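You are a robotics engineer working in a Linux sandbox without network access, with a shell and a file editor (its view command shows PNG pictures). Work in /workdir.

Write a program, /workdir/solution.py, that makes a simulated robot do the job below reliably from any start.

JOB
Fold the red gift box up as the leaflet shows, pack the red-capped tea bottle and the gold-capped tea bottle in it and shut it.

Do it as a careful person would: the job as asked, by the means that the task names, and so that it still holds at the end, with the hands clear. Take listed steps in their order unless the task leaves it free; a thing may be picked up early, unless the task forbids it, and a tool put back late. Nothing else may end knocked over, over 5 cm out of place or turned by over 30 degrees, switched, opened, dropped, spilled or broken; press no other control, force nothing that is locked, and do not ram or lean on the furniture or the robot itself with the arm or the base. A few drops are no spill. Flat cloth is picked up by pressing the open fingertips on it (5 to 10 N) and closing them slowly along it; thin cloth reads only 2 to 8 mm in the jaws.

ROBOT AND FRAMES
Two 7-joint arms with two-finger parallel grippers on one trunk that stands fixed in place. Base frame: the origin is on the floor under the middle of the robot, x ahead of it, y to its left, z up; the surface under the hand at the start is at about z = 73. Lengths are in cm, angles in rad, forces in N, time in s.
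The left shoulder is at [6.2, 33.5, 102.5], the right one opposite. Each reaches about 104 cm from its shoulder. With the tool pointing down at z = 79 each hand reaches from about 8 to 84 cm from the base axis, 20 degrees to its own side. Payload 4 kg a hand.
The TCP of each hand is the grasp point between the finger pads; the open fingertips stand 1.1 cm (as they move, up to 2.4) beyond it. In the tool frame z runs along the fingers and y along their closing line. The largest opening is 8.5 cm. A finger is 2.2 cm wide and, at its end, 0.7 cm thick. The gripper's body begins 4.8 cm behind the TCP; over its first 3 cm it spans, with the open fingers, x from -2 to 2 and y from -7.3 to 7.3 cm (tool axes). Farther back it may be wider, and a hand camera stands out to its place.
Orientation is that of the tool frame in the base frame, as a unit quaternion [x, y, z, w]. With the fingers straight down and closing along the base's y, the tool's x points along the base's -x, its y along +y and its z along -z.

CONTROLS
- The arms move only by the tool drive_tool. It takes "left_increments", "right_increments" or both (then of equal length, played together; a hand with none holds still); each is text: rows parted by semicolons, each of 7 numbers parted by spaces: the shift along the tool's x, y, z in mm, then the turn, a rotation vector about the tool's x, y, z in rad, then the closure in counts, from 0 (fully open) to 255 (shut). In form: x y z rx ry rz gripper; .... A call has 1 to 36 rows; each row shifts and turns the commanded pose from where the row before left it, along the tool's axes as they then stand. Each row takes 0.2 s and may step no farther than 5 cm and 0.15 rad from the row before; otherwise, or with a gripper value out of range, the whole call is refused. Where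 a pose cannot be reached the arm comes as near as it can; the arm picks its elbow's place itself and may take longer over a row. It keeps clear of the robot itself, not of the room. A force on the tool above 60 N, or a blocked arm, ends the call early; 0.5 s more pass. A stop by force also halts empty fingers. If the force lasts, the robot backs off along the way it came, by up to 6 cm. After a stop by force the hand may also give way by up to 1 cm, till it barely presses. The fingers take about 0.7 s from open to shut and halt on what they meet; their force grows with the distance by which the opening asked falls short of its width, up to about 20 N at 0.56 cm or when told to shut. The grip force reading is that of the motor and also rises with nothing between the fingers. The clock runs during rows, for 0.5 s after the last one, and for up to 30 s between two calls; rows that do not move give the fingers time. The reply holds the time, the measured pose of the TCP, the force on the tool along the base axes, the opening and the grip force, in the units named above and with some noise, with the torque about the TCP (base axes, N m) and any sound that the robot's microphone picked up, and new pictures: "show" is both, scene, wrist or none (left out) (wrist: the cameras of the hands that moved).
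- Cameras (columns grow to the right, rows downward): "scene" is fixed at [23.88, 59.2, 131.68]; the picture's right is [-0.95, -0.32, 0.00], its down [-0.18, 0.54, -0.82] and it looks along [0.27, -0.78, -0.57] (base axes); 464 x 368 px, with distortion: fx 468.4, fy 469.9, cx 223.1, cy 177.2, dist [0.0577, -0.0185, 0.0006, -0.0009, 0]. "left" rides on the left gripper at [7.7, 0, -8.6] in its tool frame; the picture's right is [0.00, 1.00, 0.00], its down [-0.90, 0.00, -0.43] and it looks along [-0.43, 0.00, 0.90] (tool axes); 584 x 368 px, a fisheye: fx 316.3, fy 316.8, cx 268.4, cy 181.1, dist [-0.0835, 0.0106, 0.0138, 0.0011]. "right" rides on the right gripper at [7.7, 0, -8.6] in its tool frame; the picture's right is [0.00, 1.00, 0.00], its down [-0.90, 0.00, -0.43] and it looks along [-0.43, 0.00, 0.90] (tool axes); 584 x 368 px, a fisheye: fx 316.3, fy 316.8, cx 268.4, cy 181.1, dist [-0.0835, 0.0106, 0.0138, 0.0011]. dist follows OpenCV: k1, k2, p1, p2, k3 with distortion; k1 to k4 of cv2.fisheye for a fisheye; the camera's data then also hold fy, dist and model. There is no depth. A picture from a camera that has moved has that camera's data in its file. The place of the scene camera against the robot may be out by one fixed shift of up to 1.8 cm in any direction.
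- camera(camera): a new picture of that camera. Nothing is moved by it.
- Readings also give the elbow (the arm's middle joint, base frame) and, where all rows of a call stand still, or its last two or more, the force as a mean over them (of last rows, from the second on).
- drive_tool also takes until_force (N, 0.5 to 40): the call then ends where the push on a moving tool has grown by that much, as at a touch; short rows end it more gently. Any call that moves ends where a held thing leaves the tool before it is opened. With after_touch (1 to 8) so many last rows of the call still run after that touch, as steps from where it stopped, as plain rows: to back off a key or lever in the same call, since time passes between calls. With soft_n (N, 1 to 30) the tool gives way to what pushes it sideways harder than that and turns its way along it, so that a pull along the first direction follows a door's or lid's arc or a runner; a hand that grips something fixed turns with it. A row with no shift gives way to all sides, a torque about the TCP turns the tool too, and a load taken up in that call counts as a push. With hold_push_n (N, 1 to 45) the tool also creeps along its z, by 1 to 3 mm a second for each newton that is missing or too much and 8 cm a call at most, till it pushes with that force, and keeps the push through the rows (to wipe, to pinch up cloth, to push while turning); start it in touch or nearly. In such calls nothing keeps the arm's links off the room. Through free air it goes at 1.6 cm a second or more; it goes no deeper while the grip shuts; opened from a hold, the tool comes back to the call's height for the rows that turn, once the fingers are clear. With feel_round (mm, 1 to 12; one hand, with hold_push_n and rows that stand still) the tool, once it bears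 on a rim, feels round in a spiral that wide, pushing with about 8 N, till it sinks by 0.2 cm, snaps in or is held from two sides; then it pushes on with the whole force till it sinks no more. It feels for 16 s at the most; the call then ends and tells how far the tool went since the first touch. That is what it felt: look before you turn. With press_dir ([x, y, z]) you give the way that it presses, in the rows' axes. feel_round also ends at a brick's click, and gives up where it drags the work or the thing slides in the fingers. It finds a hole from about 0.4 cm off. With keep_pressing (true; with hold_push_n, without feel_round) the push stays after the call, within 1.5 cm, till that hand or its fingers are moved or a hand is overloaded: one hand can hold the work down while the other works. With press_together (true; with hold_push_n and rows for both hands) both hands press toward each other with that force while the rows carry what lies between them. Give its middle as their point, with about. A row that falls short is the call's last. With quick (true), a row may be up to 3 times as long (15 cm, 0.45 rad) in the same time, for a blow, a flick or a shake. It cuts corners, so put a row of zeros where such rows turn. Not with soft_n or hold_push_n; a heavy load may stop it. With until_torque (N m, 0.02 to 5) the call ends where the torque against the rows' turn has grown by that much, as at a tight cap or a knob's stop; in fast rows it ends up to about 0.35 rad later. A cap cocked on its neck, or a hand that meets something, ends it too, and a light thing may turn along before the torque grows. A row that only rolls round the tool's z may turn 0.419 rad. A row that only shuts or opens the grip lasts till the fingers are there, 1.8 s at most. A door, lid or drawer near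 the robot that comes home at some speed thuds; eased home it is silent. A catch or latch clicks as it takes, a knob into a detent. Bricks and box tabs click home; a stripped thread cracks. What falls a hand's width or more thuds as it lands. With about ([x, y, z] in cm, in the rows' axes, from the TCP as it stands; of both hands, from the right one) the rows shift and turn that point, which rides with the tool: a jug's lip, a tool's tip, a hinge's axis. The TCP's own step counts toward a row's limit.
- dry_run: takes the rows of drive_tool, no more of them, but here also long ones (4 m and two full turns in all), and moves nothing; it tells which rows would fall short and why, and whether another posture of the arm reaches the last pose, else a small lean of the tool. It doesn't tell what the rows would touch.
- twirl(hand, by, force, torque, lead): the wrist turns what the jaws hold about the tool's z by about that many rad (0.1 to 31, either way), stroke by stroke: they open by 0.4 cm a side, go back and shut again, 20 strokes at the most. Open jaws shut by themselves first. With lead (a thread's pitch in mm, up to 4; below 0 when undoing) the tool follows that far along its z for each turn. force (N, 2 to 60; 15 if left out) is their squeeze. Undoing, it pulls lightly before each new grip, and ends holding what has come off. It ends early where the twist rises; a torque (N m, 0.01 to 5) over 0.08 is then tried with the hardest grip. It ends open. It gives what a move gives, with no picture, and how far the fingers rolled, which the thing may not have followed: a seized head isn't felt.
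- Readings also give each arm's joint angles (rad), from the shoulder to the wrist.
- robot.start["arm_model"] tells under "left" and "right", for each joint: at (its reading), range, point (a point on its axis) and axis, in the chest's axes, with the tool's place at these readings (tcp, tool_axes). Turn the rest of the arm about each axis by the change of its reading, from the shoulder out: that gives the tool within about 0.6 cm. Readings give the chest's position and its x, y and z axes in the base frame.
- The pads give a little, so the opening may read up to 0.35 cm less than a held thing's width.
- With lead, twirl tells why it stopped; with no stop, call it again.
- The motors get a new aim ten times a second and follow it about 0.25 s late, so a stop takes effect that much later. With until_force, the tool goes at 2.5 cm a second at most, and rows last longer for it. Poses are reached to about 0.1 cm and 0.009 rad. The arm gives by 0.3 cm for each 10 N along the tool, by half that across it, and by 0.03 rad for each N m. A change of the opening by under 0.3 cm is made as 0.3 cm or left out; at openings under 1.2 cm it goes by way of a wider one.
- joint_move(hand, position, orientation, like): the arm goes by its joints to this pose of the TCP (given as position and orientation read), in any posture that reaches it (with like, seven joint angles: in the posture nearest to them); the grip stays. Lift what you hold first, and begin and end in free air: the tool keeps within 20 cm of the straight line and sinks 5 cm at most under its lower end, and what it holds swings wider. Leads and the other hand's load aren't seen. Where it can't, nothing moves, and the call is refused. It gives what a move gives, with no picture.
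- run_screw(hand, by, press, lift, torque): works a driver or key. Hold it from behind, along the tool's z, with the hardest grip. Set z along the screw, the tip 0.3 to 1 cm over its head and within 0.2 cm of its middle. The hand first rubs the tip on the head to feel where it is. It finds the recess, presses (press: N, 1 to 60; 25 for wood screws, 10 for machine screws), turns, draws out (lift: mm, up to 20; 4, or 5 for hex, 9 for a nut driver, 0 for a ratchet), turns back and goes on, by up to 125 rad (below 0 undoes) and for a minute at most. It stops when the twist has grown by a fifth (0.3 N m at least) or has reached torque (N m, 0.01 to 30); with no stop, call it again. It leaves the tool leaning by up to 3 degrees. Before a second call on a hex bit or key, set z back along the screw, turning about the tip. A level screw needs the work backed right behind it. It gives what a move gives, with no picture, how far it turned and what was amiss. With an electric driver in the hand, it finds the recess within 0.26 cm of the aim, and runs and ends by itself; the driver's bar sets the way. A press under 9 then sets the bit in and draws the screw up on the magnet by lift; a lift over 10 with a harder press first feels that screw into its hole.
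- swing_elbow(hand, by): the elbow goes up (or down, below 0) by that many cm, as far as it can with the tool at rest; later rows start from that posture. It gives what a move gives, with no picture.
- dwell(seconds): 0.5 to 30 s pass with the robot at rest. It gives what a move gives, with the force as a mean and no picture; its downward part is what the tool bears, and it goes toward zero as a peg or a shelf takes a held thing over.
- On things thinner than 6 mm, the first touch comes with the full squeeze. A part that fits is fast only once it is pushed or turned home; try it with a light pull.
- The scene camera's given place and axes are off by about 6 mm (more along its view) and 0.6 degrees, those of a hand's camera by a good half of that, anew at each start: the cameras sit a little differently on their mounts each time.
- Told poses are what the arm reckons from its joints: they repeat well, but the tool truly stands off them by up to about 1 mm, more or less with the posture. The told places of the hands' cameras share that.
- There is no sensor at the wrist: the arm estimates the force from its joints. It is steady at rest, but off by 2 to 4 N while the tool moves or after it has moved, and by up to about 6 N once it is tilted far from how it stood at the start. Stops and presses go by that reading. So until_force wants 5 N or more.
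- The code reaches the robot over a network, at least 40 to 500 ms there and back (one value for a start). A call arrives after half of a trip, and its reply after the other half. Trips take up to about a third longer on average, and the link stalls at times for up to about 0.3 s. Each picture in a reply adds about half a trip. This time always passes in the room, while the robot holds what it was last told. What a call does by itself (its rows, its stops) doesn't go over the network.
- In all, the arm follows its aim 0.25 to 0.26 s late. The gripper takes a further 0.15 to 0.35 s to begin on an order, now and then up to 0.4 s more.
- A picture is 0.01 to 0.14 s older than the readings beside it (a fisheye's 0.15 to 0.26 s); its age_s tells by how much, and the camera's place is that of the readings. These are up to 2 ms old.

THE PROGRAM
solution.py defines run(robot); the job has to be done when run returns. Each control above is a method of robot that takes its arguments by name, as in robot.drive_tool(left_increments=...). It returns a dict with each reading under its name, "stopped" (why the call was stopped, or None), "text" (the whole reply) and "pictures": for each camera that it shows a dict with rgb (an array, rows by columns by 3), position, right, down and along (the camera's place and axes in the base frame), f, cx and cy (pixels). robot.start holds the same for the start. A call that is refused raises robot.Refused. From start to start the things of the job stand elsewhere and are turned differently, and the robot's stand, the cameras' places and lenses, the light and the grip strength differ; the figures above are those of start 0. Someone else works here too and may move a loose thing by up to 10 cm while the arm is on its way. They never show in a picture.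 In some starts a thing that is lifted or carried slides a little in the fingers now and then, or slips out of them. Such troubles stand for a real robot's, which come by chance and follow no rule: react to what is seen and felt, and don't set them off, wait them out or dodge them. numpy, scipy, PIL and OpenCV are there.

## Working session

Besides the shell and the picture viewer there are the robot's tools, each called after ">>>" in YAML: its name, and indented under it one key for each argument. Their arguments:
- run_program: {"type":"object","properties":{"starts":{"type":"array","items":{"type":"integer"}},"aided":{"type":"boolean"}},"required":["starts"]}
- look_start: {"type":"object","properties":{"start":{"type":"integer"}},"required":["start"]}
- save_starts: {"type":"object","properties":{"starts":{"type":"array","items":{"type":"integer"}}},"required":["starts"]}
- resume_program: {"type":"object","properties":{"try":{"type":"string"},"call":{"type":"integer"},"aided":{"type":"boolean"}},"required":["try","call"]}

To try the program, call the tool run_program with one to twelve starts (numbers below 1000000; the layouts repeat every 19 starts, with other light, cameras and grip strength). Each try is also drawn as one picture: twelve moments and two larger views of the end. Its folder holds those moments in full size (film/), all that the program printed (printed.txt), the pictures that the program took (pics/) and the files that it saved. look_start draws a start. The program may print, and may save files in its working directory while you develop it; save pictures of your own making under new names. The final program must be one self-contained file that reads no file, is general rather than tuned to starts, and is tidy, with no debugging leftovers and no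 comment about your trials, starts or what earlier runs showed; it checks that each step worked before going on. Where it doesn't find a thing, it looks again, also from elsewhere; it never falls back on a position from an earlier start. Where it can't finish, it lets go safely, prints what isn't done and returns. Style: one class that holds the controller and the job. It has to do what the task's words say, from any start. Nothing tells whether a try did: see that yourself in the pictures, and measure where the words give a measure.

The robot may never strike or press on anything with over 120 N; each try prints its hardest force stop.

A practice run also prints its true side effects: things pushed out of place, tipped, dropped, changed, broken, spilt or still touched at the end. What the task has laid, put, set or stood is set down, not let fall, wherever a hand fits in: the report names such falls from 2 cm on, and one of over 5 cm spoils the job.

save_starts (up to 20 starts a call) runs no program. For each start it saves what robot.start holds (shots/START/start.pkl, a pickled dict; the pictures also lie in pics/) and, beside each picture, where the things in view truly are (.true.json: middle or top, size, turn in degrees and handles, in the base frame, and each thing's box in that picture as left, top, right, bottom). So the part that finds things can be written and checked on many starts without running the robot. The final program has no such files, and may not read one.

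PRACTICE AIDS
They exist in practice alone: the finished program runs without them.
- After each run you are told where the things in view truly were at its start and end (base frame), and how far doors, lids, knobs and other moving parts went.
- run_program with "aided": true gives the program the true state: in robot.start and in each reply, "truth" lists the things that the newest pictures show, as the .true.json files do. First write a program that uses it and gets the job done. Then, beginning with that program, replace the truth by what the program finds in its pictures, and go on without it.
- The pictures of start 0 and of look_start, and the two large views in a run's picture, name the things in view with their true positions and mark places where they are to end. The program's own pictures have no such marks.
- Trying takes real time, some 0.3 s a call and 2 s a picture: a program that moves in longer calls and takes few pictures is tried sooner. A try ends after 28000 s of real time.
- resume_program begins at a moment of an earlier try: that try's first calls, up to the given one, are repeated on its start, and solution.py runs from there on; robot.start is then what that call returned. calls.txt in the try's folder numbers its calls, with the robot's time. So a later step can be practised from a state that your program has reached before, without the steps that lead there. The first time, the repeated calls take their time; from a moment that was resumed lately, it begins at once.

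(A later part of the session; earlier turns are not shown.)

>>> run_program:
  starts: [813,873,104,21,3,4,5,14,12,6,7,10]
  aided: true

```text
start 813: the program ran to its end; ended at 1091 s after 452 calls; force stops 0; side effects: none; picture: runs/090_start813/film.png
truly, at the start (base frame, cm): red gift box middle [49.3, -1.0, 73.1], turned -120.0 degrees; red-capped tea bottle middle [52.1, 32.2, 80.3], turned 71.0 degrees; red gift box inside top [49.7, -1.2, 73.3], turned -120.0 degrees; gold-capped tea bottle middle [56.6, -32.2, 80.3], turned 78.0 degrees; red bottle cap middle [52.1, 32.2, 87.2], turned 71.0 degrees; gold bottle cap middle [56.6, -32.2, 87.2], turned 78.0 degrees; red gift box left front ear middle [47.0, 14.6, 73.1], turned to -0.0 degrees (shut 90.0, open 0.0); red gift box left inner wall middle [59.6, 16.5, 73.1], turned to 0.0 degrees (shut 90.0, open 0.0); red gift box left wall top middle [57.8, 13.4, 73.1], turned to 0.0 degrees (shut 90.0, open 0.0); red gift box right back ear middle [51.7, -16.7, 73.1], turned to 0.0 degrees (shut 90.0, open 0.0); red gift box left outer wall middle [55.9, 10.2, 73.1], turned to 0.0 degrees (shut 90.0, open 0.0); red gift box right inner wall middle [39.1, -18.5, 73.1], turned to 0.0 degrees (shut 90.0, open 0.0); red gift box right wall top middle [40.9, -15.4, 73.1], turned to 0.0 degrees (shut 90.0, open 0.0); red gift box right lid wing middle [61.1, -20.7, 73.1], turned to 0.0 degrees (shut 90.0, open 0.0); red gift box right outer wall middle [42.8, -12.2, 73.1], turned to 0.0 degrees (shut 90.0, open 0.0); red gift box front wall middle [40.7, 4.1, 73.1], turned to 0.0 degrees (shut 90.0, open 0.0)
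truly, at the end (base frame, cm): red gift box left wall top middle [51.5, 8.8, 79.9], turned to 86.1 degrees (shut 90.0, open 0.0); red gift box right wall top middle [50.8, -9.8, 79.9], turned to 85.9 degrees (shut 90.0, open 0.0); red gift box left lid wing middle [51.5, 8.0, 77.1], turned to 89.1 degrees (shut 90.0, open 0.0); red gift box left outer wall middle [51.5, 9.1, 76.5], turned to 89.6 degrees (shut 90.0, open 0.0); red gift box left inner wall middle [51.5, 8.4, 76.6], turned to 93.2 degrees (shut 90.0, open 0.0); red gift box right lid wing middle [50.8, -9.0, 77.1], turned to 89.1 degrees (shut 90.0, open 0.0); red gift box right outer wall middle [50.8, -10.1, 76.5], turned to 89.6 degrees (shut 90.0, open 0.0); red gift box right inner wall middle [50.8, -9.4, 76.6], turned to 93.5 degrees (shut 90.0, open 0.0); red gift box lid middle [51.2, -0.5, 79.6], turned to 91.0 degrees (shut 90.0, open 0.0); red gift box front wall middle [44.4, -0.2, 76.5], turned to 89.3 degrees (shut 90.0, open 0.0); red gift box back wall middle [57.8, -0.8, 76.5], turned to 91.1 degrees (shut 90.0, open 0.0)
truly, parts that move: red gift box left front ear turns from 90 (shut) to 0 (open) degrees: -0 at the start, -0.2 to 151.3 on the way, 89.6 at the end; red gift box left inner wall turns from 90 (shut) to 0 (open) degrees: 0 at the start, 0 to 154.6 on the way, 93.2 at the end; red gift box left wall top turns from 90 (shut) to 0 (open) degrees: 0 at the start, 0 to 87.6 on the way, 86.1 at the end; red gift box right back ear turns from 90 (shut) to 0 (open) degrees: 0 at the start, -0.3 to 144.8 on the way, 89.6 at the end; red gift box left outer wall turns from 90 (shut) to 0 (open) degrees: 0 at the start, 0 to 90.5 on the way, 89.6 at the end; red gift box right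 inner wall turns from 90 (shut) to 0 (open) degrees: 0 at the start, 0 to 154.6 on the way, 93.5 at the end; red gift box right wall top turns from 90 (shut) to 0 (open) degrees: 0 at the start, 0 to 87.4 on the way, 85.9 at the end; red gift box right lid wing turns from 90 (shut) to 0 (open) degrees: 0 at the start, -3.1 to 145.7 on the way, 89.1 at the end
The box is folded up, packed with both bottles and shut.

start 873: the program ran to its end; ended at 1129 s after 478 calls; force stops 0; side effects: none; picture: runs/090_start873/film.png
truly, at the start (base frame, cm): red gift box middle [43.7, 0.7, 73.1], turned -102.0 degrees; red-capped tea bottle middle [46.2, 36.7, 80.3], turned 89.0 degrees; red gift box inside top [44.1, 0.7, 73.3], turned -102.0 degrees; gold-capped tea bottle middle [38.7, -36.0, 80.3], turned 55.0 degrees; red bottle cap middle [46.2, 36.7, 87.2], turned 89.0 degrees; gold bottle cap middle [38.7, -36.0, 87.2], turned 55.0 degrees; red gift box right back ear middle [50.9, -13.3, 73.1], turned to 0.0 degrees (shut 90.0, open 0.0); red gift box right wall top middle [40.3, -15.6, 73.1], turned to 0.0 degrees (shut 90.0, open 0.0); red gift box right inner wall middle [39.6, -19.2, 73.1], turned to 0.0 degrees (shut 90.0, open 0.0); red gift box right lid wing middle [61.1, -14.1, 73.1], turned to 0.0 degrees (shut 90.0, open 0.0); red gift box right outer wall middle [41.1, -12.0, 73.1], turned to 0.0 degrees (shut 90.0, open 0.0); red gift box left inner wall middle [47.8, 20.6, 73.1], turned to 0.0 degrees (shut 90.0, open 0.0); red gift box left wall top middle [47.1, 17.1, 73.1], turned to 0.0 degrees (shut 90.0, open 0.0); red gift box left outer wall middle [46.3, 13.5, 73.1], turned to 0.0 degrees (shut 90.0, open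 0.0); red gift box back wall middle [53.6, -1.3, 73.1], turned to -0.0 degrees (shut 90.0, open 0.0); red gift box left back ear middle [55.9, 10.8, 73.1], turned to 0.0 degrees (shut 90.0, open 0.0)
truly, at the end (base frame, cm): red gift box left wall top middle [51.2, 9.3, 79.9], turned to 86.3 degrees (shut 90.0, open 0.0); red gift box right wall top middle [50.6, -9.4, 79.9], turned to 89.4 degrees (shut 90.0, open 0.0); red gift box left lid wing middle [51.2, 8.5, 77.1], turned to 89.1 degrees (shut 90.0, open 0.0); red gift box left outer wall middle [51.2, 9.6, 76.5], turned to 89.6 degrees (shut 90.0, open 0.0); red gift box left inner wall middle [51.2, 8.9, 76.6], turned to 93.1 degrees (shut 90.0, open 0.0); red gift box right lid wing middle [50.6, -8.6, 77.1], turned to 89.1 degrees (shut 90.0, open 0.0); red gift box right outer wall middle [50.6, -9.7, 76.5], turned to 89.6 degrees (shut 90.0, open 0.0); red gift box right inner wall middle [50.6, -9.0, 76.6], turned to 89.9 degrees (shut 90.0, open 0.0); red gift box lid middle [51.0, -0.1, 79.6], turned to 90.9 degrees (shut 90.0, open 0.0); red gift box front wall middle [44.2, 0.2, 76.5], turned to 89.3 degrees (shut 90.0, open 0.0); red gift box back wall middle [57.6, -0.3, 76.5], turned to 91.1 degrees (shut 90.0, open 0.0); gift box leaflet middle [88.9, -12.0, 86.3], turned -92.0 degrees
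truly, parts that move: red gift box right back ear turns from 90 (shut) to 0 (open) degrees: 0 at the start, -0.4 to 147.2 on the way, 89.6 at the end; red gift box right wall top turns from 90 (shut) to 0 (open) degrees: 0 at the start, 0 to 90.9 on the way, 89.4 at the end; red gift box right inner wall turns from 90 (shut) to 0 (open) degrees: 0 at the start, 0 to 154.7 on the way, 89.9 at the end; red gift box right lid wing turns from 90 (shut) to 0 (open) degrees: 0 at the start, -3 to 149.1 on the way, 89.1 at the end; red gift box right outer wall turns from 90 (shut) to 0 (open) degrees: 0 at the start, 0 to 90.5 on the way, 89.6 at the end; red gift box left inner wall turns from 90 (shut) to 0 (open) degrees: 0 at the start, 0 to 154.7 on the way, 93.1 at the end; red gift box left wall top turns from 90 (shut) to 0 (open) degrees: 0 at the start, 0 to 87.5 on the way, 86.3 at the end; red gift box left outer wall turns from 90 (shut) to 0 (open) degrees: 0 at the start, 0 to 90.5 on the way, 89.6 at the end
The box is folded up, packed with both bottles and shut.

start 104: the program ran to its end; ended at 1134 s after 460 calls; force stops 0; side effects: none; picture: runs/090_start104/film.png
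truly, at the start (base frame, cm): red gift box middle [42.7, 0.8, 73.1], turned -85.0 degrees; red-capped tea bottle middle [49.4, 37.6, 80.3], turned -170.0 degrees; red gift box inside top [43.1, 0.8, 73.3], turned -85.0 degrees; gold-capped tea bottle middle [70.6, -25.3, 80.3], turned -93.0 degrees; red bottle cap middle [49.4, 37.6, 87.2], turned -170.0 degrees; yellow lane tag middle [50.5, -72.7, 75.7], turned -90.0 degrees; tag rack middle [50.5, -81.5, 73.9], turned -90.0 degrees; red gift box left inner wall middle [40.8, 21.0, 73.1], turned to 0.0 degrees (shut 90.0, open 0.0); red gift box left wall top middle [41.2, 17.4, 73.1], turned to 0.0 degrees (shut 90.0, open 0.0); red gift box left back ear middle [51.4, 14.0, 73.1], turned to 0.0 degrees (shut 90.0, open 0.0); red gift box left outer wall middle [41.5, 13.7, 73.1], turned to 0.0 degrees (shut 90.0, open 0.0); red gift box left lid wing middle [61.7, 13.7, 73.1], turned to 0.0 degrees (shut 90.0, open 0.0); red gift box left front ear middle [31.7, 12.1, 73.1], turned to -0.0 degrees (shut 90.0, open 0.0); red gift box back wall middle [52.8, 1.8, 73.1], turned to -0.0 degrees (shut 90.0, open 0.0); red gift box lid middle [62.6, 2.7, 73.1], turned to -0.0 degrees (shut 90.0, open 0.0); red gift box front wall middle [32.8, -0.2, 73.1], turned to 0.0 degrees (shut 90.0, open 0.0)
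truly, at the end (base frame, cm): red gift box left wall top middle [51.4, 8.8, 79.9], turned to 86.8 degrees (shut 90.0, open 0.0); red gift box right wall top middle [50.8, -9.8, 79.9], turned to 86.3 degrees (shut 90.0, open 0.0); red gift box left lid wing middle [51.4, 8.1, 77.1], turned to 89.1 degrees (shut 90.0, open 0.0); red gift box left outer wall middle [51.5, 9.2, 76.5], turned to 89.6 degrees (shut 90.0, open 0.0); red gift box right lid wing middle [50.8, -9.0, 77.1], turned to 89.1 degrees (shut 90.0, open 0.0); red gift box left inner wall middle [51.4, 8.5, 76.6], turned to 92.6 degrees (shut 90.0, open 0.0); red gift box right outer wall middle [50.7, -10.1, 76.5], turned to 89.6 degrees (shut 90.0, open 0.0); red gift box right inner wall middle [50.8, -9.4, 76.6], turned to 93.1 degrees (shut 90.0, open 0.0); red gift box lid middle [51.1, -0.5, 79.6], turned to 90.9 degrees (shut 90.0, open 0.0); red gift box front wall middle [44.4, -0.2, 76.5], turned to 89.2 degrees (shut 90.0, open 0.0); red gift box back wall middle [57.7, -0.7, 76.5], turned to 91.1 degrees (shut 90.0, open 0.0)
truly, parts that move: red gift box left inner wall turns from 90 (shut) to 0 (open) degrees: 0 at the start, 0 to 152.2 on the way, 92.6 at the end; red gift box left wall top turns from 90 (shut) to 0 (open) degrees: 0 at the start, 0 to 88.1 on the way, 86.8 at the end; red gift box left back ear turns from 90 (shut) to 0 (open) degrees: 0 at the start, -0.1 to 148.9 on the way, 89.6 at the end; red gift box left outer wall turns from 90 (shut) to 0 (open) degrees: 0 at the start, 0 to 90.5 on the way, 89.6 at the end; red gift box left lid wing turns from 90 (shut) to 0 (open) degrees: 0 at the start, 0 to 146 on the way, 89.1 at the end; red gift box left front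 ear turns from 90 (shut) to 0 (open) degrees: -0 at the start, -0 to 148.6 on the way, 89.6 at the end; red gift box back wall turns from 90 (shut) to 0 (open) degrees: -0 at the start, -0 to 134.2 on the way, 91.1 at the end; red gift box lid turns from 90 (shut) to 0 (open) degrees: -0 at the start, -107.4 to 90.9 on the way, 90.9 at the end
The box is folded up, packed with both bottles and shut.

start 21: the program ran to its end; ended at 1163 s after 456 calls; force stops 0; side effects: none; picture: runs/090_start21/film.png
truly, at the start (base frame, cm): red gift box middle [46.3, 5.5, 73.1], turned -88.0 degrees; red-capped tea bottle middle [64.8, 30.3, 80.3], turned 122.0 degrees; red gift box inside top [46.7, 5.5, 73.3], turned -88.0 degrees; gold-capped tea bottle middle [43.6, -25.8, 80.3], turned -37.0 degrees; gold bottle cap middle [43.6, -25.8, 87.2], turned -37.0 degrees; red tasting sign middle [42.0, 67.0, 77.4], turned -90.0 degrees; tap button middle [36.5, 68.7, 74.8], turned -90.0 degrees; tap collar middle [36.8, 75.0, 74.5], turned -90.0 degrees; red gift box right inner wall middle [46.9, -14.9, 73.1], turned to 0.0 degrees (shut 90.0, open 0.0); red gift box right wall top middle [46.8, -11.2, 73.1], turned to 0.0 degrees (shut 90.0, open 0.0); drying board middle [39.0, 75.5, 74.2], turned -90.0 degrees; ice tube middle [51.0, 66.5, 76.3], turned -90.0 degrees; red gift box right outer wall middle [46.6, -7.5, 73.1], turned to 0.0 degrees (shut 90.0, open 0.0); red gift box right back ear middle [56.5, -6.6, 73.1], turned to 0.0 degrees (shut 90.0, open 0.0); tap plunger middle [36.8, 86.5, 76.7], turned -90.0 degrees; red gift box right front ear middle [36.7, -7.1, 73.1], turned to -0.0 degrees (shut 90.0, open 0.0)
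truly, at the end (base frame, cm): red gift box middle [50.9, -0.1, 73.1], turned -92.0 degrees; red gift box left wall top middle [51.2, 9.2, 79.8], turned to 91.8 degrees (shut 90.0, open 0.0); red gift box right wall top middle [50.5, -9.4, 79.9], turned to 90.1 degrees (shut 90.0, open 0.0); red gift box left lid wing middle [51.2, 8.4, 77.1], turned to 89.1 degrees (shut 90.0, open 0.0); red gift box left outer wall middle [51.3, 9.5, 76.5], turned to 89.6 degrees (shut 90.0, open 0.0); red gift box right lid wing middle [50.6, -8.6, 77.1], turned to 89.1 degrees (shut 90.0, open 0.0); red gift box left inner wall middle [51.2, 8.8, 76.5], turned to 87.6 degrees (shut 90.0, open 0.0); red gift box right outer wall middle [50.5, -9.7, 76.5], turned to 89.6 degrees (shut 90.0, open 0.0); red gift box right inner wall middle [50.6, -9.0, 76.5], turned to 89.3 degrees (shut 90.0, open 0.0); red gift box lid middle [50.9, -0.1, 79.6], turned to 90.9 degrees (shut 90.0, open 0.0); red gift box front wall middle [44.2, 0.2, 76.5], turned to 89.2 degrees (shut 90.0, open 0.0); red gift box back wall middle [57.5, -0.3, 76.5], turned to 91.1 degrees (shut 90.0, open 0.0)
truly, parts that move: red gift box right inner wall turns from 90 (shut) to 0 (open) degrees: 0 at the start, 0 to 154.6 on the way, 89.3 at the end; red gift box right wall top turns from 90 (shut) to 0 (open) degrees: 0 at the start, 0 to 91.8 on the way, 90.1 at the end; red gift box right outer wall turns from 90 (shut) to 0 (open) degrees: 0 at the start, 0 to 90.5 on the way, 89.6 at the end; red gift box right back ear turns from 90 (shut) to 0 (open) degrees: 0 at the start, -0.3 to 147.4 on the way, 89.6 at the end; red gift box right front ear turns from 90 (shut) to 0 (open) degrees: -0 at the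 start, -0 to 148.1 on the way, 89.6 at the end; red gift box left outer wall turns from 90 (shut) to 0 (open) degrees: 0 at the start, 0 to 90.5 on the way, 89.6 at the end; red gift box left wall top turns from 90 (shut) to 0 (open) degrees: 0 at the start, 0 to 91.8 on the way, 91.8 at the end; red gift box left front ear turns from 90 (shut) to 0 (open) degrees: -0 at the start, -0 to 150.1 on the way, 89.6 at the end
The box is folded up, packed with both bottles and shut.

start 3: the program ran to its end; ended at 1313 s after 476 calls; force stops 0; side effects: none; picture: runs/090_start3/film.png
truly, at the start (base frame, cm): red gift box middle [44.4, 3.2, 73.1], turned -121.0 degrees; red-capped tea bottle middle [58.1, 43.1, 80.3], turned -9.0 degrees; red gift box inside top [44.8, 2.9, 73.3], turned -121.0 degrees; gold-capped tea bottle middle [65.6, -23.6, 80.3], turned -139.0 degrees; red bottle cap middle [58.1, 43.1, 87.2], turned -9.0 degrees; yellow lane tag middle [50.5, -67.7, 75.7], turned -90.0 degrees; red gift box left inner wall middle [55.0, 20.5, 73.1], turned to 0.0 degrees (shut 90.0, open 0.0); red gift box left wall top middle [53.1, 17.4, 73.1], turned to 0.0 degrees (shut 90.0, open 0.0); red gift box left front ear middle [42.4, 18.8, 73.1], turned to -0.0 degrees (shut 90.0, open 0.0); red gift box left outer wall middle [51.2, 14.3, 73.1], turned to 0.0 degrees (shut 90.0, open 0.0); tag rack middle [50.5, -76.5, 73.9], turned -90.0 degrees; red gift box left back ear middle [59.3, 8.5, 73.1], turned to 0.0 degrees (shut 90.0, open 0.0); red gift box front wall middle [35.9, 8.4, 73.1], turned to 0.0 degrees (shut 90.0, open 0.0); ice tube middle [51.0, 66.5, 76.3], turned -90.0 degrees; red tasting sign middle [42.0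, 67.0, 77.4], turned -90.0 degrees; red gift box left lid wing middle [67.3, 2.1, 73.1], turned to 0.0 degrees (shut 90.0, open 0.0)
truly, at the end (base frame, cm): red gift box left wall top middle [51.0, 8.9, 79.9], turned to 87.0 degrees (shut 90.0, open 0.0); red gift box right wall top middle [50.8, -9.7, 79.9], turned to 89.8 degrees (shut 90.0, open 0.0); red gift box left lid wing middle [51.0, 8.1, 77.1], turned to 89.1 degrees (shut 90.0, open 0.0); red gift box left outer wall middle [51.0, 9.2, 76.5], turned to 89.6 degrees (shut 90.0, open 0.0); red gift box left inner wall middle [51.0, 8.5, 76.6], turned to 92.4 degrees (shut 90.0, open 0.0); red gift box right lid wing middle [50.8, -9.0, 77.1], turned to 89.1 degrees (shut 90.0, open 0.0); red gift box right outer wall middle [50.8, -10.1, 76.5], turned to 89.6 degrees (shut 90.0, open 0.0); red gift box right inner wall middle [50.8, -9.4, 76.6], turned to 89.6 degrees (shut 90.0, open 0.0); red gift box lid middle [50.9, -0.4, 79.6], turned to 90.9 degrees (shut 90.0, open 0.0); red gift box front wall middle [44.2, -0.3, 76.5], turned to 89.3 degrees (shut 90.0, open 0.0); red gift box back wall middle [57.5, -0.5, 76.5], turned to 91.1 degrees (shut 90.0, open 0.0)
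truly, parts that move: red gift box left inner wall turns from 90 (shut) to 0 (open) degrees: 0 at the start, 0 to 154.7 on the way, 92.4 at the end; red gift box left wall top turns from 90 (shut) to 0 (open) degrees: 0 at the start, 0 to 88.4 on the way, 87 at the end; red gift box left front ear turns from 90 (shut) to 0 (open) degrees: -0 at the start, -0 to 151.5 on the way, 89.6 at the end; red gift box left outer wall turns from 90 (shut) to 0 (open) degrees: 0 at the start, 0 to 90.5 on the way, 89.6 at the end; red gift box left back ear turns from 90 (shut) to 0 (open) degrees: 0 at the start, -0.3 to 151.5 on the way, 89.6 at the end; red gift box front wall turns from 90 (shut) to 0 (open) degrees: 0 at the start, 0 to 133.8 on the way, 89.3 at the end; red gift box left lid wing turns from 90 (shut) to 0 (open) degrees: 0 at the start, 0 to 148.1 on the way, 89.1 at the end; red gift box back wall turns from 90 (shut) to 0 (open) degrees: -0 at the start, -0 to 134.4 on the way, 91.1 at the end
The box is folded up, packed with both bottles and shut.

start 4: the program ran to its end; ended at 1151 s after 472 calls; force stops 0; side effects: none; picture: runs/090_start4/film.png
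truly, at the start (base frame, cm): red gift box middle [49.6, -1.2, 73.1], turned -45.0 degrees; red-capped tea bottle middle [39.3, 37.4, 80.3], turned 105.0 degrees; red gift box inside top [49.8, -0.9, 73.3], turned -45.0 degrees; gold-capped tea bottle middle [48.9, -31.0, 80.3], turned -44.0 degrees; gold bottle cap middle [48.9, -31.0, 87.2], turned -44.0 degrees; red bottle cap middle [39.3, 37.4, 87.2], turned 105.0 degrees; red gift box left lid wing middle [56.0, 20.8, 73.1], turned to 0.0 degrees (shut 90.0, open 0.0); red gift box left back ear middle [47.9, 14.5, 73.1], turned to 0.0 degrees (shut 90.0, open 0.0); red gift box right front ear middle [51.2, -16.9, 73.1], turned to -0.0 degrees (shut 90.0, open 0.0); red gift box lid middle [63.7, 12.9, 73.1], turned to 0.0 degrees (shut 90.0, open 0.0); red gift box back wall middle [56.7, 5.9, 73.1], turned to -0.0 degrees (shut 90.0, open 0.0); red gift box left outer wall middle [40.4, 8.0, 73.1], turned to 0.0 degrees (shut 90.0, open 0.0); red gift box left wall top middle [37.8, 10.6, 73.1], turned to 0.0 degrees (shut 90.0, open 0.0); red gift box left inner wall middle [35.2, 13.2, 73.1], turned to 0.0 degrees (shut 90.0, open 0.0); red gift box tuck flap middle [70.5, 19.6, 73.1], turned to -0.0 degrees (shut 90.0, open 0.0); red gift box right wall top middle [61.3, -13.0, 73.1], turned to 0.0 degrees (shut 90.0, open 0.0)
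truly, at the end (base frame, cm): red gift box middle [50.7, 0.2, 73.1], turned -90.0 degrees; red gift box left wall top middle [50.6, 9.5, 79.9], turned to 88.9 degrees (shut 90.0, open 0.0); red gift box right wall top middle [50.8, -9.2, 79.9], turned to 87.7 degrees (shut 90.0, open 0.0); red gift box left lid wing middle [50.6, 8.7, 77.1], turned to 89.1 degrees (shut 90.0, open 0.0); red gift box left outer wall middle [50.6, 9.8, 76.5], turned to 89.6 degrees (shut 90.0, open 0.0); red gift box left inner wall middle [50.6, 9.1, 76.6], turned to 90.5 degrees (shut 90.0, open 0.0); red gift box right lid wing middle [50.8, -8.4, 77.1], turned to 89.1 degrees (shut 90.0, open 0.0); red gift box right outer wall middle [50.8, -9.5, 76.5], turned to 89.6 degrees (shut 90.0, open 0.0); red gift box right inner wall middle [50.8, -8.8, 76.6], turned to 91.7 degrees (shut 90.0, open 0.0); red gift box lid middle [50.7, 0.2, 79.6], turned to 90.9 degrees (shut 90.0, open 0.0); red gift box front wall middle [44.0, 0.1, 76.5], turned to 89.2 degrees (shut 90.0, open 0.0); red gift box back wall middle [57.3, 0.2, 76.5], turned to 91.1 degrees (shut 90.0, open 0.0)
truly, parts that move: red gift box left lid wing turns from 90 (shut) to 0 (open) degrees: 0 at the start, 0 to 149.4 on the way, 89.1 at the end; red gift box left back ear turns from 90 (shut) to 0 (open) degrees: 0 at the start, -0.1 to 151 on the way, 89.6 at the end; red gift box right front ear turns from 90 (shut) to 0 (open) degrees: -0 at the start, -1.1 to 150.6 on the way, 89.6 at the end; red gift box lid turns from 90 (shut) to 0 (open) degrees: 0 at the start, -108.4 to 90.9 on the way, 90.9 at the end; red gift box back wall turns from 90 (shut) to 0 (open) degrees: -0 at the start, -0 to 134.2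 on the way, 91.1 at the end; red gift box left outer wall turns from 90 (shut) to 0 (open) degrees: 0 at the start, 0 to 90.5 on the way, 89.6 at the end; red gift box left wall top turns from 90 (shut) to 0 (open) degrees: 0 at the start, 0 to 90.3 on the way, 88.9 at the end; red gift box left inner wall turns from 90 (shut) to 0 (open) degrees: 0 at the start, 0 to 154.7 on the way, 90.5 at the end
The box is folded up, packed with both bottles and shut.

start 5: the program ran to its end; ended at 1120 s after 470 calls; force stops 0; side effects: none; picture: runs/090_start5/film.png
truly, at the start (base frame, cm): red gift box middle [44.6, -0.3, 73.1], turned -62.0 degrees; red-capped tea bottle middle [37.5, 29.9, 80.3], turned -120.0 degrees; red gift box inside top [45.0, -0.1, 73.3], turned -62.0 degrees; gold-capped tea bottle middle [44.8, -33.6, 80.3], turned 114.0 degrees; gold bottle cap middle [44.8, -33.6, 87.2], turned 114.0 degrees; red bottle cap middle [37.5, 29.9, 87.2], turned -120.0 degrees; red gift box right inner wall middle [54.2, -18.2, 73.1], turned to 0.0 degrees (shut 90.0, open 0.0); red gift box right wall top middle [52.5, -15.0, 73.1], turned to 0.0 degrees (shut 90.0, open 0.0); red gift box left back ear middle [47.5, 15.2, 73.1], turned to 0.0 degrees (shut 90.0, open 0.0); red gift box left lid wing middle [57.0, 18.9, 73.1], turned to 0.0 degrees (shut 90.0, open 0.0); red gift box right outer wall middle [50.8, -11.8, 73.1], turned to 0.0 degrees (shut 90.0, open 0.0); red gift box right front ear middle [41.7, -15.9, 73.1], turned to -0.0 degrees (shut 90.0, open 0.0); red gift box back wall middle [53.5, 4.4, 73.1], turned to -0.0 degrees (shut 90.0, open 0.0); red gift box lid middle [62.2, 9.1, 73.1], turned to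 -0.0 degrees (shut 90.0, open 0.0); red gift box left outer wall middle [38.4, 11.1, 73.1], turned to 0.0 degrees (shut 90.0, open 0.0); red gift box left wall top middle [36.7, 14.4, 73.1], turned to 0.0 degrees (shut 90.0, open 0.0)
truly, at the end (base frame, cm): red gift box left wall top middle [51.0, 9.2, 79.8], turned to 92.9 degrees (shut 90.0, open 0.0); red gift box right wall top middle [50.2, -9.4, 79.9], turned to 88.9 degrees (shut 90.0, open 0.0); red gift box left lid wing middle [50.9, 8.4, 77.1], turned to 89.1 degrees (shut 90.0, open 0.0); red gift box left outer wall middle [51.0, 9.5, 76.5], turned to 89.6 degrees (shut 90.0, open 0.0); red gift box left inner wall middle [51.0, 8.8, 76.5], turned to 86.5 degrees (shut 90.0, open 0.0); red gift box right lid wing middle [50.2, -8.6, 77.1], turned to 89.1 degrees (shut 90.0, open 0.0); red gift box right outer wall middle [50.2, -9.7, 76.5], turned to 89.6 degrees (shut 90.0, open 0.0); red gift box right inner wall middle [50.2, -9.0, 76.6], turned to 90.5 degrees (shut 90.0, open 0.0); red gift box lid middle [50.6, -0.1, 79.6], turned to 90.9 degrees (shut 90.0, open 0.0); red gift box front wall middle [43.9, 0.2, 76.5], turned to 89.2 degrees (shut 90.0, open 0.0); red gift box back wall middle [57.2, -0.4, 76.5], turned to 91.1 degrees (shut 90.0, open 0.0)
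truly, parts that move: red gift box right inner wall turns from 90 (shut) to 0 (open) degrees: 0 at the start, 0 to 154.6 on the way, 90.5 at the end; red gift box right wall top turns from 90 (shut) to 0 (open) degrees: 0 at the start, 0 to 90.4 on the way, 88.9 at the end; red gift box left back ear turns from 90 (shut) to 0 (open) degrees: 0 at the start, -0.6 to 151 on the way, 89.6 at the end; red gift box left lid wing turns from 90 (shut) to 0 (open) degrees: 0 at the start, 0 to 143.5 on the way, 89.1 at the end; red gift box right outer wall turns from 90 (shut) to 0 (open) degrees: 0 at the start, 0 to 90.5 on the way, 89.6 at the end; red gift box right front ear turns from 90 (shut) to 0 (open) degrees: -0 at the start, -0.6 to 147.6 on the way, 89.6 at the end; red gift box back wall turns from 90 (shut) to 0 (open) degrees: -0 at the start, -0 to 134.7 on the way, 91.1 at the end; red gift box lid turns from 90 (shut) to 0 (open) degrees: -0 at the start, -107.6 to 90.9 on the way, 90.9 at the end
The box is folded up, packed with both bottles and shut.

start 14: the program ran to its end; ended at 1196 s after 471 calls; force stops 0; side effects: none; picture: runs/090_start14/film.png
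truly, at the start (base frame, cm): red gift box middle [49.0, 5.0, 73.1], turned 148.0 degrees; red-capped tea bottle middle [53.8, 32.3, 80.3], turned -15.0 degrees; red gift box inside top [48.8, 4.6, 73.3], turned 148.0 degrees; gold-capped tea bottle middle [36.7, -30.5, 80.3], turned -108.0 degrees; red bottle cap middle [53.8, 32.3, 87.2], turned -15.0 degrees; red gift box right front ear middle [44.0, 20.0, 73.1], turned to -0.0 degrees (shut 90.0, open 0.0); red gift box front wall middle [54.4, 13.4, 73.1], turned to 0.0 degrees (shut 90.0, open 0.0); gold bottle cap middle [36.7, -30.5, 87.2], turned -108.0 degrees; red gift box right outer wall middle [38.1, 12.0, 73.1], turned to 0.0 degrees (shut 90.0, open 0.0); red gift box right wall top middle [35.0, 13.9, 73.1], turned to 0.0 degrees (shut 90.0, open 0.0); red gift box right inner wall middle [31.9, 15.9, 73.1], turned to 0.0 degrees (shut 90.0, open 0.0); red gift box left front ear middle [64.8, 6.8, 73.1], turned to -0.0 degrees (shut 90.0, open 0.0); red gift box lid middle [38.3, -11.9, 73.1], turned to 0.0 degrees (shut 90.0, open 0.0); red gift box left lid wing middle [47.6, -17.9, 73.1], turned to 0.0 degrees (shut 90.0, open 0.0); red gift box back wall middle [43.6, -3.5, 73.1], turned to -0.0 degrees (shut 90.0, open 0.0); red gift box left back ear middle [54.1, -10.0, 73.1], turned to 0.0 degrees (shut 90.0, open 0.0)
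truly, at the end (base frame, cm): red gift box left wall top middle [51.6, 8.9, 79.8], turned to 92.8 degrees (shut 90.0, open 0.0); red gift box right wall top middle [51.0, -9.7, 79.9], turned to 86.1 degrees (shut 90.0, open 0.0); red gift box left lid wing middle [51.5, 8.1, 77.1], turned to 89.1 degrees (shut 90.0, open 0.0); red gift box left outer wall middle [51.6, 9.3, 76.5], turned to 89.6 degrees (shut 90.0, open 0.0); red gift box left inner wall middle [51.6, 8.5, 76.5], turned to 86.5 degrees (shut 90.0, open 0.0); red gift box right lid wing middle [51.0, -8.9, 77.1], turned to 89.1 degrees (shut 90.0, open 0.0); red gift box right outer wall middle [51.0, -10.0, 76.5], turned to 89.6 degrees (shut 90.0, open 0.0); red gift box right inner wall middle [51.0, -9.3, 76.6], turned to 93.3 degrees (shut 90.0, open 0.0); red gift box lid middle [51.3, -0.4, 79.6], turned to 90.9 degrees (shut 90.0, open 0.0); red gift box front wall middle [44.6, -0.2, 76.5], turned to 89.2 degrees (shut 90.0, open 0.0); red gift box back wall middle [57.9, -0.6, 76.5], turned to 91.1 degrees (shut 90.0, open 0.0); gift box leaflet middle [84.1, 0.0, 86.3], turned -90.0 degrees
truly, parts that move: red gift box right front ear turns from 90 (shut) to 0 (open) degrees: -0 at the start, -4.5 to 149.1 on the way, 89.6 at the end; red gift box front wall turns from 90 (shut) to 0 (open) degrees: 0 at the start, 0 to 137 on the way, 89.2 at the end; red gift box right outer wall turns from 90 (shut) to 0 (open) degrees: 0 at the start, -0.1 to 90.5 on the way, 89.6 at the end; red gift box right wall top turns from 90 (shut) to 0 (open) degrees: 0 at the start, 0 to 87.6 on the way, 86.1 at the end; red gift box right inner wall turns from 90 (shut) to 0 (open) degrees: 0 at the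 start, 0 to 154.2 on the way, 93.3 at the end; red gift box left front ear turns from 90 (shut) to 0 (open) degrees: -0 at the start, -4.5 to 150.6 on the way, 89.6 at the end; red gift box lid turns from 90 (shut) to 0 (open) degrees: 0 at the start, -106.9 to 90.9 on the way, 90.9 at the end; red gift box left lid wing turns from 90 (shut) to 0 (open) degrees: 0 at the start, 0 to 144.1 on the way, 89.1 at the end
The box is folded up, packed with both bottles and shut.

start 12: the program ran to its end; ended at 1227 s after 469 calls; force stops 0; side effects: none; picture: runs/090_start12/film.png
truly, at the start (base frame, cm): red gift box middle [41.5, 5.2, 73.1], turned -87.0 degrees; red-capped tea bottle middle [52.2, 29.7, 80.3], turned 90.0 degrees; red gift box inside top [41.9, 5.2, 73.3], turned -87.0 degrees; gold-capped tea bottle middle [59.8, -26.5, 80.3], turned 177.0 degrees; red bottle cap middle [52.2, 29.7, 87.2], turned 90.0 degrees; gold bottle cap middle [59.8, -26.5, 87.2], turned 177.0 degrees; red gift box right back ear middle [52.0, -6.7, 73.1], turned to 0.0 degrees (shut 90.0, open 0.0); red gift box right wall top middle [42.3, -11.5, 73.1], turned to 0.0 degrees (shut 90.0, open 0.0); red gift box right inner wall middle [42.5, -15.1, 73.1], turned to 0.0 degrees (shut 90.0, open 0.0); red gift box right outer wall middle [42.1, -7.8, 73.1], turned to 0.0 degrees (shut 90.0, open 0.0); red gift box right lid wing middle [62.1, -4.9, 73.1], turned to 0.0 degrees (shut 90.0, open 0.0); red gift box left back ear middle [50.8, 17.9, 73.1], turned to 0.0 degrees (shut 90.0, open 0.0); red gift box left inner wall middle [40.5, 25.4, 73.1], turned to 0.0 degrees (shut 90.0, open 0.0); red gift box back wall middle [51.5, 5.6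, 73.1], turned to -0.0 degrees (shut 90.0, open 0.0); red gift box left lid wing middle [61.0, 17.1, 73.1], turned to 0.0 degrees (shut 90.0, open 0.0); red gift box left wall top middle [40.7, 21.8, 73.1], turned to 0.0 degrees (shut 90.0, open 0.0)
truly, at the end (base frame, cm): red gift box left wall top middle [51.1, 9.2, 79.9], turned to 87.0 degrees (shut 90.0, open 0.0); red gift box right wall top middle [50.7, -9.4, 79.9], turned to 87.9 degrees (shut 90.0, open 0.0); red gift box left lid wing middle [51.1, 8.5, 77.1], turned to 89.1 degrees (shut 90.0, open 0.0); red gift box left outer wall middle [51.1, 9.6, 76.5], turned to 89.6 degrees (shut 90.0, open 0.0); red gift box left inner wall middle [51.1, 8.9, 76.6], turned to 92.4 degrees (shut 90.0, open 0.0); red gift box right lid wing middle [50.7, -8.6, 77.1], turned to 89.1 degrees (shut 90.0, open 0.0); red gift box right outer wall middle [50.7, -9.7, 76.5], turned to 89.6 degrees (shut 90.0, open 0.0); red gift box right inner wall middle [50.7, -9.0, 76.6], turned to 91.5 degrees (shut 90.0, open 0.0); red gift box lid middle [50.9, -0.1, 79.6], turned to 90.9 degrees (shut 90.0, open 0.0); red gift box front wall middle [44.2, 0.1, 76.5], turned to 89.2 degrees (shut 90.0, open 0.0); red gift box back wall middle [57.5, -0.2, 76.5], turned to 91.1 degrees (shut 90.0, open 0.0); gift box leaflet middle [84.5, 0.9, 86.3], turned -91.0 degrees
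truly, parts that move: red gift box right back ear turns from 90 (shut) to 0 (open) degrees: 0 at the start, -0.3 to 148.3 on the way, 89.6 at the end; red gift box right wall top turns from 90 (shut) to 0 (open) degrees: 0 at the start, 0 to 89.4 on the way, 87.9 at the end; red gift box right inner wall turns from 90 (shut) to 0 (open) degrees: 0 at the start, 0 to 154.7 on the way, 91.5 at the end; red gift box right outer wall turns from 90 (shut) to 0 (open) degrees: 0 at the start, 0 to 90.5 on the way, 89.6 at the end; red gift box right lid wing turns from 90 (shut) to 0 (open) degrees: 0 at the start, -3.1 to 148.3 on the way, 89.1 at the end; red gift box left back ear turns from 90 (shut) to 0 (open) degrees: 0 at the start, -0.3 to 150.7 on the way, 89.6 at the end; red gift box left inner wall turns from 90 (shut) to 0 (open) degrees: 0 at the start, 0 to 153.5 on the way, 92.4 at the end; red gift box back wall turns from 90 (shut) to 0 (open) degrees: -0 at the start, -0 to 134.4 on the way, 91.1 at the end
The box is folded up, packed with both bottles and shut.

start 6: the program ran to its end; ended at 1138 s after 463 calls; force stops 0; side effects: none; picture: runs/090_start6/film.png
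truly, at the start (base frame, cm): red gift box middle [38.4, -10.1, 73.1], turned -91.0 degrees; red-capped tea bottle middle [50.7, 30.4, 80.3], turned -56.0 degrees; red gift box inside top [38.8, -10.2, 73.3], turned -91.0 degrees; gold-capped tea bottle middle [49.0, -41.9, 80.3], turned 115.0 degrees; gold bottle cap middle [49.0, -41.9, 87.2], turned 115.0 degrees; red bottle cap middle [50.7, 30.4, 87.2], turned -56.0 degrees; red gift box right inner wall middle [38.0, -30.5, 73.1], turned to 0.0 degrees (shut 90.0, open 0.0); red gift box right back ear middle [48.1, -22.7, 73.1], turned to 0.0 degrees (shut 90.0, open 0.0); red gift box right wall top middle [38.0, -26.8, 73.1], turned to 0.0 degrees (shut 90.0, open 0.0); red gift box right outer wall middle [38.1, -23.1, 73.1], turned to 0.0 degrees (shut 90.0, open 0.0); red gift box left inner wall middle [38.9, 10.2, 73.1], turned to 0.0 degrees (shut 90.0, open 0.0); red gift box right lid wing middle [58.2, -21.6, 73.1], turned to 0.0 degrees (shut 90.0, open 0.0); red gift box left wall top middle [38.8, 6.5, 73.1], turned to 0.0 degrees (shut 90.0, open 0.0); red gift box left outer wall middle [38.7, 2.9, 73.1], turned to 0.0 degrees (shut 90.0, open 0.0); red gift box left back ear middle [48.6, 1.9, 73.1], turned to 0.0 degrees (shut 90.0, open 0.0); red gift box left front ear middle [28.8, 2.4, 73.1], turned to -0.0 degrees (shut 90.0, open 0.0)
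truly, at the end (base frame, cm): red gift box left wall top middle [51.3, 9.1, 79.8], turned to 92.7 degrees (shut 90.0, open 0.0); red gift box right wall top middle [50.2, -9.5, 79.9], turned to 87.9 degrees (shut 90.0, open 0.0); red gift box left lid wing middle [51.2, 8.3, 77.1], turned to 89.1 degrees (shut 90.0, open 0.0); red gift box left outer wall middle [51.3, 9.4, 76.5], turned to 89.6 degrees (shut 90.0, open 0.0); red gift box left inner wall middle [51.2, 8.7, 76.5], turned to 86.7 degrees (shut 90.0, open 0.0); red gift box right lid wing middle [50.2, -8.7, 77.1], turned to 89.1 degrees (shut 90.0, open 0.0); red gift box right outer wall middle [50.2, -9.9, 76.5], turned to 89.6 degrees (shut 90.0, open 0.0); red gift box right inner wall middle [50.2, -9.1, 76.6], turned to 91.5 degrees (shut 90.0, open 0.0); red gift box lid middle [50.7, -0.2, 79.6], turned to 90.9 degrees (shut 90.0, open 0.0); red gift box front wall middle [44.0, 0.2, 76.5], turned to 89.2 degrees (shut 90.0, open 0.0); red gift box back wall middle [57.3, -0.6, 76.5], turned to 91.1 degrees (shut 90.0, open 0.0); gift box leaflet middle [84.1, -10.0, 86.3], turned -90.0 degrees
truly, parts that move: red gift box right inner wall turns from 90 (shut) to 0 (open) degrees: 0 at the start, 0 to 154.6 on the way, 91.5 at the end; red gift box right back ear turns from 90 (shut) to 0 (open) degrees: 0 at the start, -0.4 to 147 on the way, 89.6 at the end; red gift box right wall top turns from 90 (shut) to 0 (open) degrees: 0 at the start, 0 to 89.4 on the way, 87.9 at the end; red gift box right outer wall turns from 90 (shut) to 0 (open) degrees: 0 at the start, -0.1 to 90.5 on the way, 89.6 at the end; red gift box left inner wall turns from 90 (shut) to 0 (open) degrees: 0 at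 the start, 0 to 154.6 on the way, 86.7 at the end; red gift box right lid wing turns from 90 (shut) to 0 (open) degrees: 0 at the start, -3.1 to 147.9 on the way, 89.1 at the end; red gift box left wall top turns from 90 (shut) to 0 (open) degrees: 0 at the start, 0 to 92.7 on the way, 92.7 at the end; red gift box left outer wall turns from 90 (shut) to 0 (open) degrees: 0 at the start, 0 to 90.5 on the way, 89.6 at the end
The box is folded up, packed with both bottles and shut.

start 7: the program ran to its end; ended at 1144 s after 461 calls; force stops 0; side effects: none; picture: runs/090_start7/film.png
truly, at the start (base frame, cm): red gift box middle [44.2, 6.6, 73.1], turned -89.0 degrees; red-capped tea bottle middle [60.7, 25.6, 80.3], turned 123.0 degrees; red gift box inside top [44.6, 6.7, 73.3], turned -89.0 degrees; gold-capped tea bottle middle [71.3, -30.5, 80.3], turned 16.0 degrees; red bottle cap middle [60.7, 25.6, 87.2], turned 123.0 degrees; gold bottle cap middle [71.3, -30.5, 87.2], turned 16.0 degrees; red gift box right inner wall middle [44.7, -13.7, 73.1], turned to 0.0 degrees (shut 90.0, open 0.0); red gift box right wall top middle [44.7, -10.0, 73.1], turned to 0.0 degrees (shut 90.0, open 0.0); red gift box right back ear middle [54.5, -5.4, 73.1], turned to 0.0 degrees (shut 90.0, open 0.0); red gift box right outer wall middle [44.6, -6.3, 73.1], turned to 0.0 degrees (shut 90.0, open 0.0); red gift box right lid wing middle [64.6, -3.9, 73.1], turned to 0.0 degrees (shut 90.0, open 0.0); red gift box left inner wall middle [43.8, 27.0, 73.1], turned to 0.0 degrees (shut 90.0, open 0.0); red gift box left wall top middle [43.8, 23.3, 73.1], turned to 0.0 degrees (shut 90.0, open 0.0); red gift box right front ear middle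 [34.6, -5.9, 73.1], turned to -0.0 degrees (shut 90.0, open 0.0); red gift box left outer wall middle [43.9, 19.6, 73.1], turned to 0.0 degrees (shut 90.0, open 0.0); red gift box left back ear middle [53.9, 19.2, 73.1], turned to 0.0 degrees (shut 90.0, open 0.0)
truly, at the end (base frame, cm): red gift box left wall top middle [51.3, 9.2, 79.9], turned to 86.5 degrees (shut 90.0, open 0.0); red gift box right wall top middle [50.8, -9.5, 79.9], turned to 89.6 degrees (shut 90.0, open 0.0); red gift box left lid wing middle [51.2, 8.4, 77.1], turned to 89.1 degrees (shut 90.0, open 0.0); red gift box left outer wall middle [51.3, 9.5, 76.5], turned to 89.6 degrees (shut 90.0, open 0.0); red gift box left inner wall middle [51.2, 8.8, 76.6], turned to 92.9 degrees (shut 90.0, open 0.0); red gift box right lid wing middle [50.8, -8.7, 77.1], turned to 89.1 degrees (shut 90.0, open 0.0); red gift box right outer wall middle [50.8, -9.8, 76.5], turned to 89.6 degrees (shut 90.0, open 0.0); red gift box right inner wall middle [50.8, -9.1, 76.6], turned to 89.8 degrees (shut 90.0, open 0.0); red gift box lid middle [51.0, -0.1, 79.6], turned to 90.9 degrees (shut 90.0, open 0.0); red gift box front wall middle [44.3, 0.0, 76.5], turned to 89.2 degrees (shut 90.0, open 0.0); red gift box back wall middle [57.6, -0.3, 76.5], turned to 91.1 degrees (shut 90.0, open 0.0)
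truly, parts that move: red gift box right inner wall turns from 90 (shut) to 0 (open) degrees: 0 at the start, 0 to 154.6 on the way, 89.8 at the end; red gift box right wall top turns from 90 (shut) to 0 (open) degrees: 0 at the start, 0 to 91.2 on the way, 89.6 at the end; red gift box right back ear turns from 90 (shut) to 0 (open) degrees: 0 at the start, -0.1 to 147.8 on the way, 89.6 at the end; red gift box right outer wall turns from 90 (shut) to 0 (open) degrees: 0 at the start, 0 to 90.6 on the way, 89.6 at the end; red gift box right lid wing turns from 90 (shut) to 0 (open) degrees: 0 at the start, -3.3 to 146.9 on the way, 89.1 at the end; red gift box left inner wall turns from 90 (shut) to 0 (open) degrees: 0 at the start, 0 to 152.7 on the way, 92.9 at the end; red gift box left wall top turns from 90 (shut) to 0 (open) degrees: 0 at the start, 0 to 87.8 on the way, 86.5 at the end; red gift box right front ear turns from 90 (shut) to 0 (open) degrees: -0 at the start, -0 to 148.5 on the way, 89.6 at the end
The box is folded up, packed with both bottles and shut.

start 10: the program ran to its end; ended at 1148 s after 463 calls; force stops 0; side effects: none; picture: runs/090_start10/film.png
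truly, at the start (base frame, cm): red gift box middle [50.4, 1.8, 73.1], turned -123.0 degrees; red-capped tea bottle middle [41.1, 30.9, 80.3], turned 153.0 degrees; red gift box inside top [50.7, 1.6, 73.3], turned -123.0 degrees; gold-capped tea bottle middle [62.4, -30.9, 80.3], turned 143.0 degrees; red bottle cap middle [41.1, 30.9, 87.2], turned 153.0 degrees; gold bottle cap middle [62.4, -30.9, 87.2], turned 143.0 degrees; red gift box left front ear middle [48.9, 17.5, 73.1], turned to -0.0 degrees (shut 90.0, open 0.0); red gift box right back ear middle [51.9, -14.0, 73.1], turned to 0.0 degrees (shut 90.0, open 0.0); red gift box left inner wall middle [61.6, 18.7, 73.1], turned to 0.0 degrees (shut 90.0, open 0.0); red gift box left wall top middle [59.6, 15.7, 73.1], turned to 0.0 degrees (shut 90.0, open 0.0); red gift box left outer wall middle [57.6, 12.6, 73.1], turned to 0.0 degrees (shut 90.0, open 0.0); red gift box right lid wing middle [61.0, -18.5, 73.1], turned to 0.0 degrees (shut 90.0, open 0.0); red gift box right outer wall middle [43.2, -9.1, 73.1], turned to 0.0 degrees (shut 90.0, open 0.0); red gift box right wall top middle [41.2, -12.1, 73.1], turned to 0.0 degrees (shut 90.0, open 0.0); red gift box right inner wall middle [39.2, -15.2, 73.1], turned to 0.0 degrees (shut 90.0, open 0.0); red gift box back wall middle [58.8, -3.8, 73.1], turned to -0.0 degrees (shut 90.0, open 0.0)
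truly, at the end (base frame, cm): red gift box left wall top middle [51.4, 8.5, 79.9], turned to 87.7 degrees (shut 90.0, open 0.0); red gift box right wall top middle [50.6, -10.1, 79.9], turned to 90.3 degrees (shut 90.0, open 0.0); red gift box left lid wing middle [51.3, 7.7, 77.1], turned to 89.1 degrees (shut 90.0, open 0.0); red gift box left outer wall middle [51.4, 8.9, 76.5], turned to 89.6 degrees (shut 90.0, open 0.0); red gift box left inner wall middle [51.3, 8.1, 76.6], turned to 91.7 degrees (shut 90.0, open 0.0); red gift box right lid wing middle [50.6, -9.3, 77.1], turned to 89.1 degrees (shut 90.0, open 0.0); red gift box right outer wall middle [50.6, -10.4, 76.5], turned to 89.6 degrees (shut 90.0, open 0.0); red gift box right inner wall middle [50.6, -9.7, 76.5], turned to 89.1 degrees (shut 90.0, open 0.0); red gift box lid middle [51.0, -0.8, 79.6], turned to 90.9 degrees (shut 90.0, open 0.0); red gift box front wall middle [44.3, -0.5, 76.5], turned to 89.3 degrees (shut 90.0, open 0.0); red gift box tuck flap middle [44.6, -0.5, 76.4], turned to 88.7 degrees (shut 90.0, open 0.0); red gift box back wall middle [57.6, -1.1, 76.5], turned to 91.1 degrees (shut 90.0, open 0.0)
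truly, parts that move: red gift box left front ear turns from 90 (shut) to 0 (open) degrees: -0 at the start, -1.4 to 152.3 on the way, 89.6 at the end; red gift box right back ear turns from 90 (shut) to 0 (open) degrees: 0 at the start, -0.6 to 145.9 on the way, 89.6 at the end; red gift box left inner wall turns from 90 (shut) to 0 (open) degrees: 0 at the start, 0 to 154.6 on the way, 91.7 at the end; red gift box left wall top turns from 90 (shut) to 0 (open) degrees: 0 at the start, 0 to 89 on the way, 87.7 at the end; red gift box left outer wall turns from 90 (shut) to 0 (open) degrees: 0 at the start, 0 to 90.5 on the way, 89.6 at the end; red gift box right lid wing turns from 90 (shut) to 0 (open) degrees: 0 at the start, 0 to 144.4 on the way, 89.1 at the end; red gift box right outer wall turns from 90 (shut) to 0 (open) degrees: 0 at the start, -0.1 to 90.5 on the way, 89.6 at the end; red gift box right wall top turns from 90 (shut) to 0 (open) degrees: 0 at the start, 0 to 91.9 on the way, 90.3 at the end
The box is folded up, packed with both bottles and shut.
```

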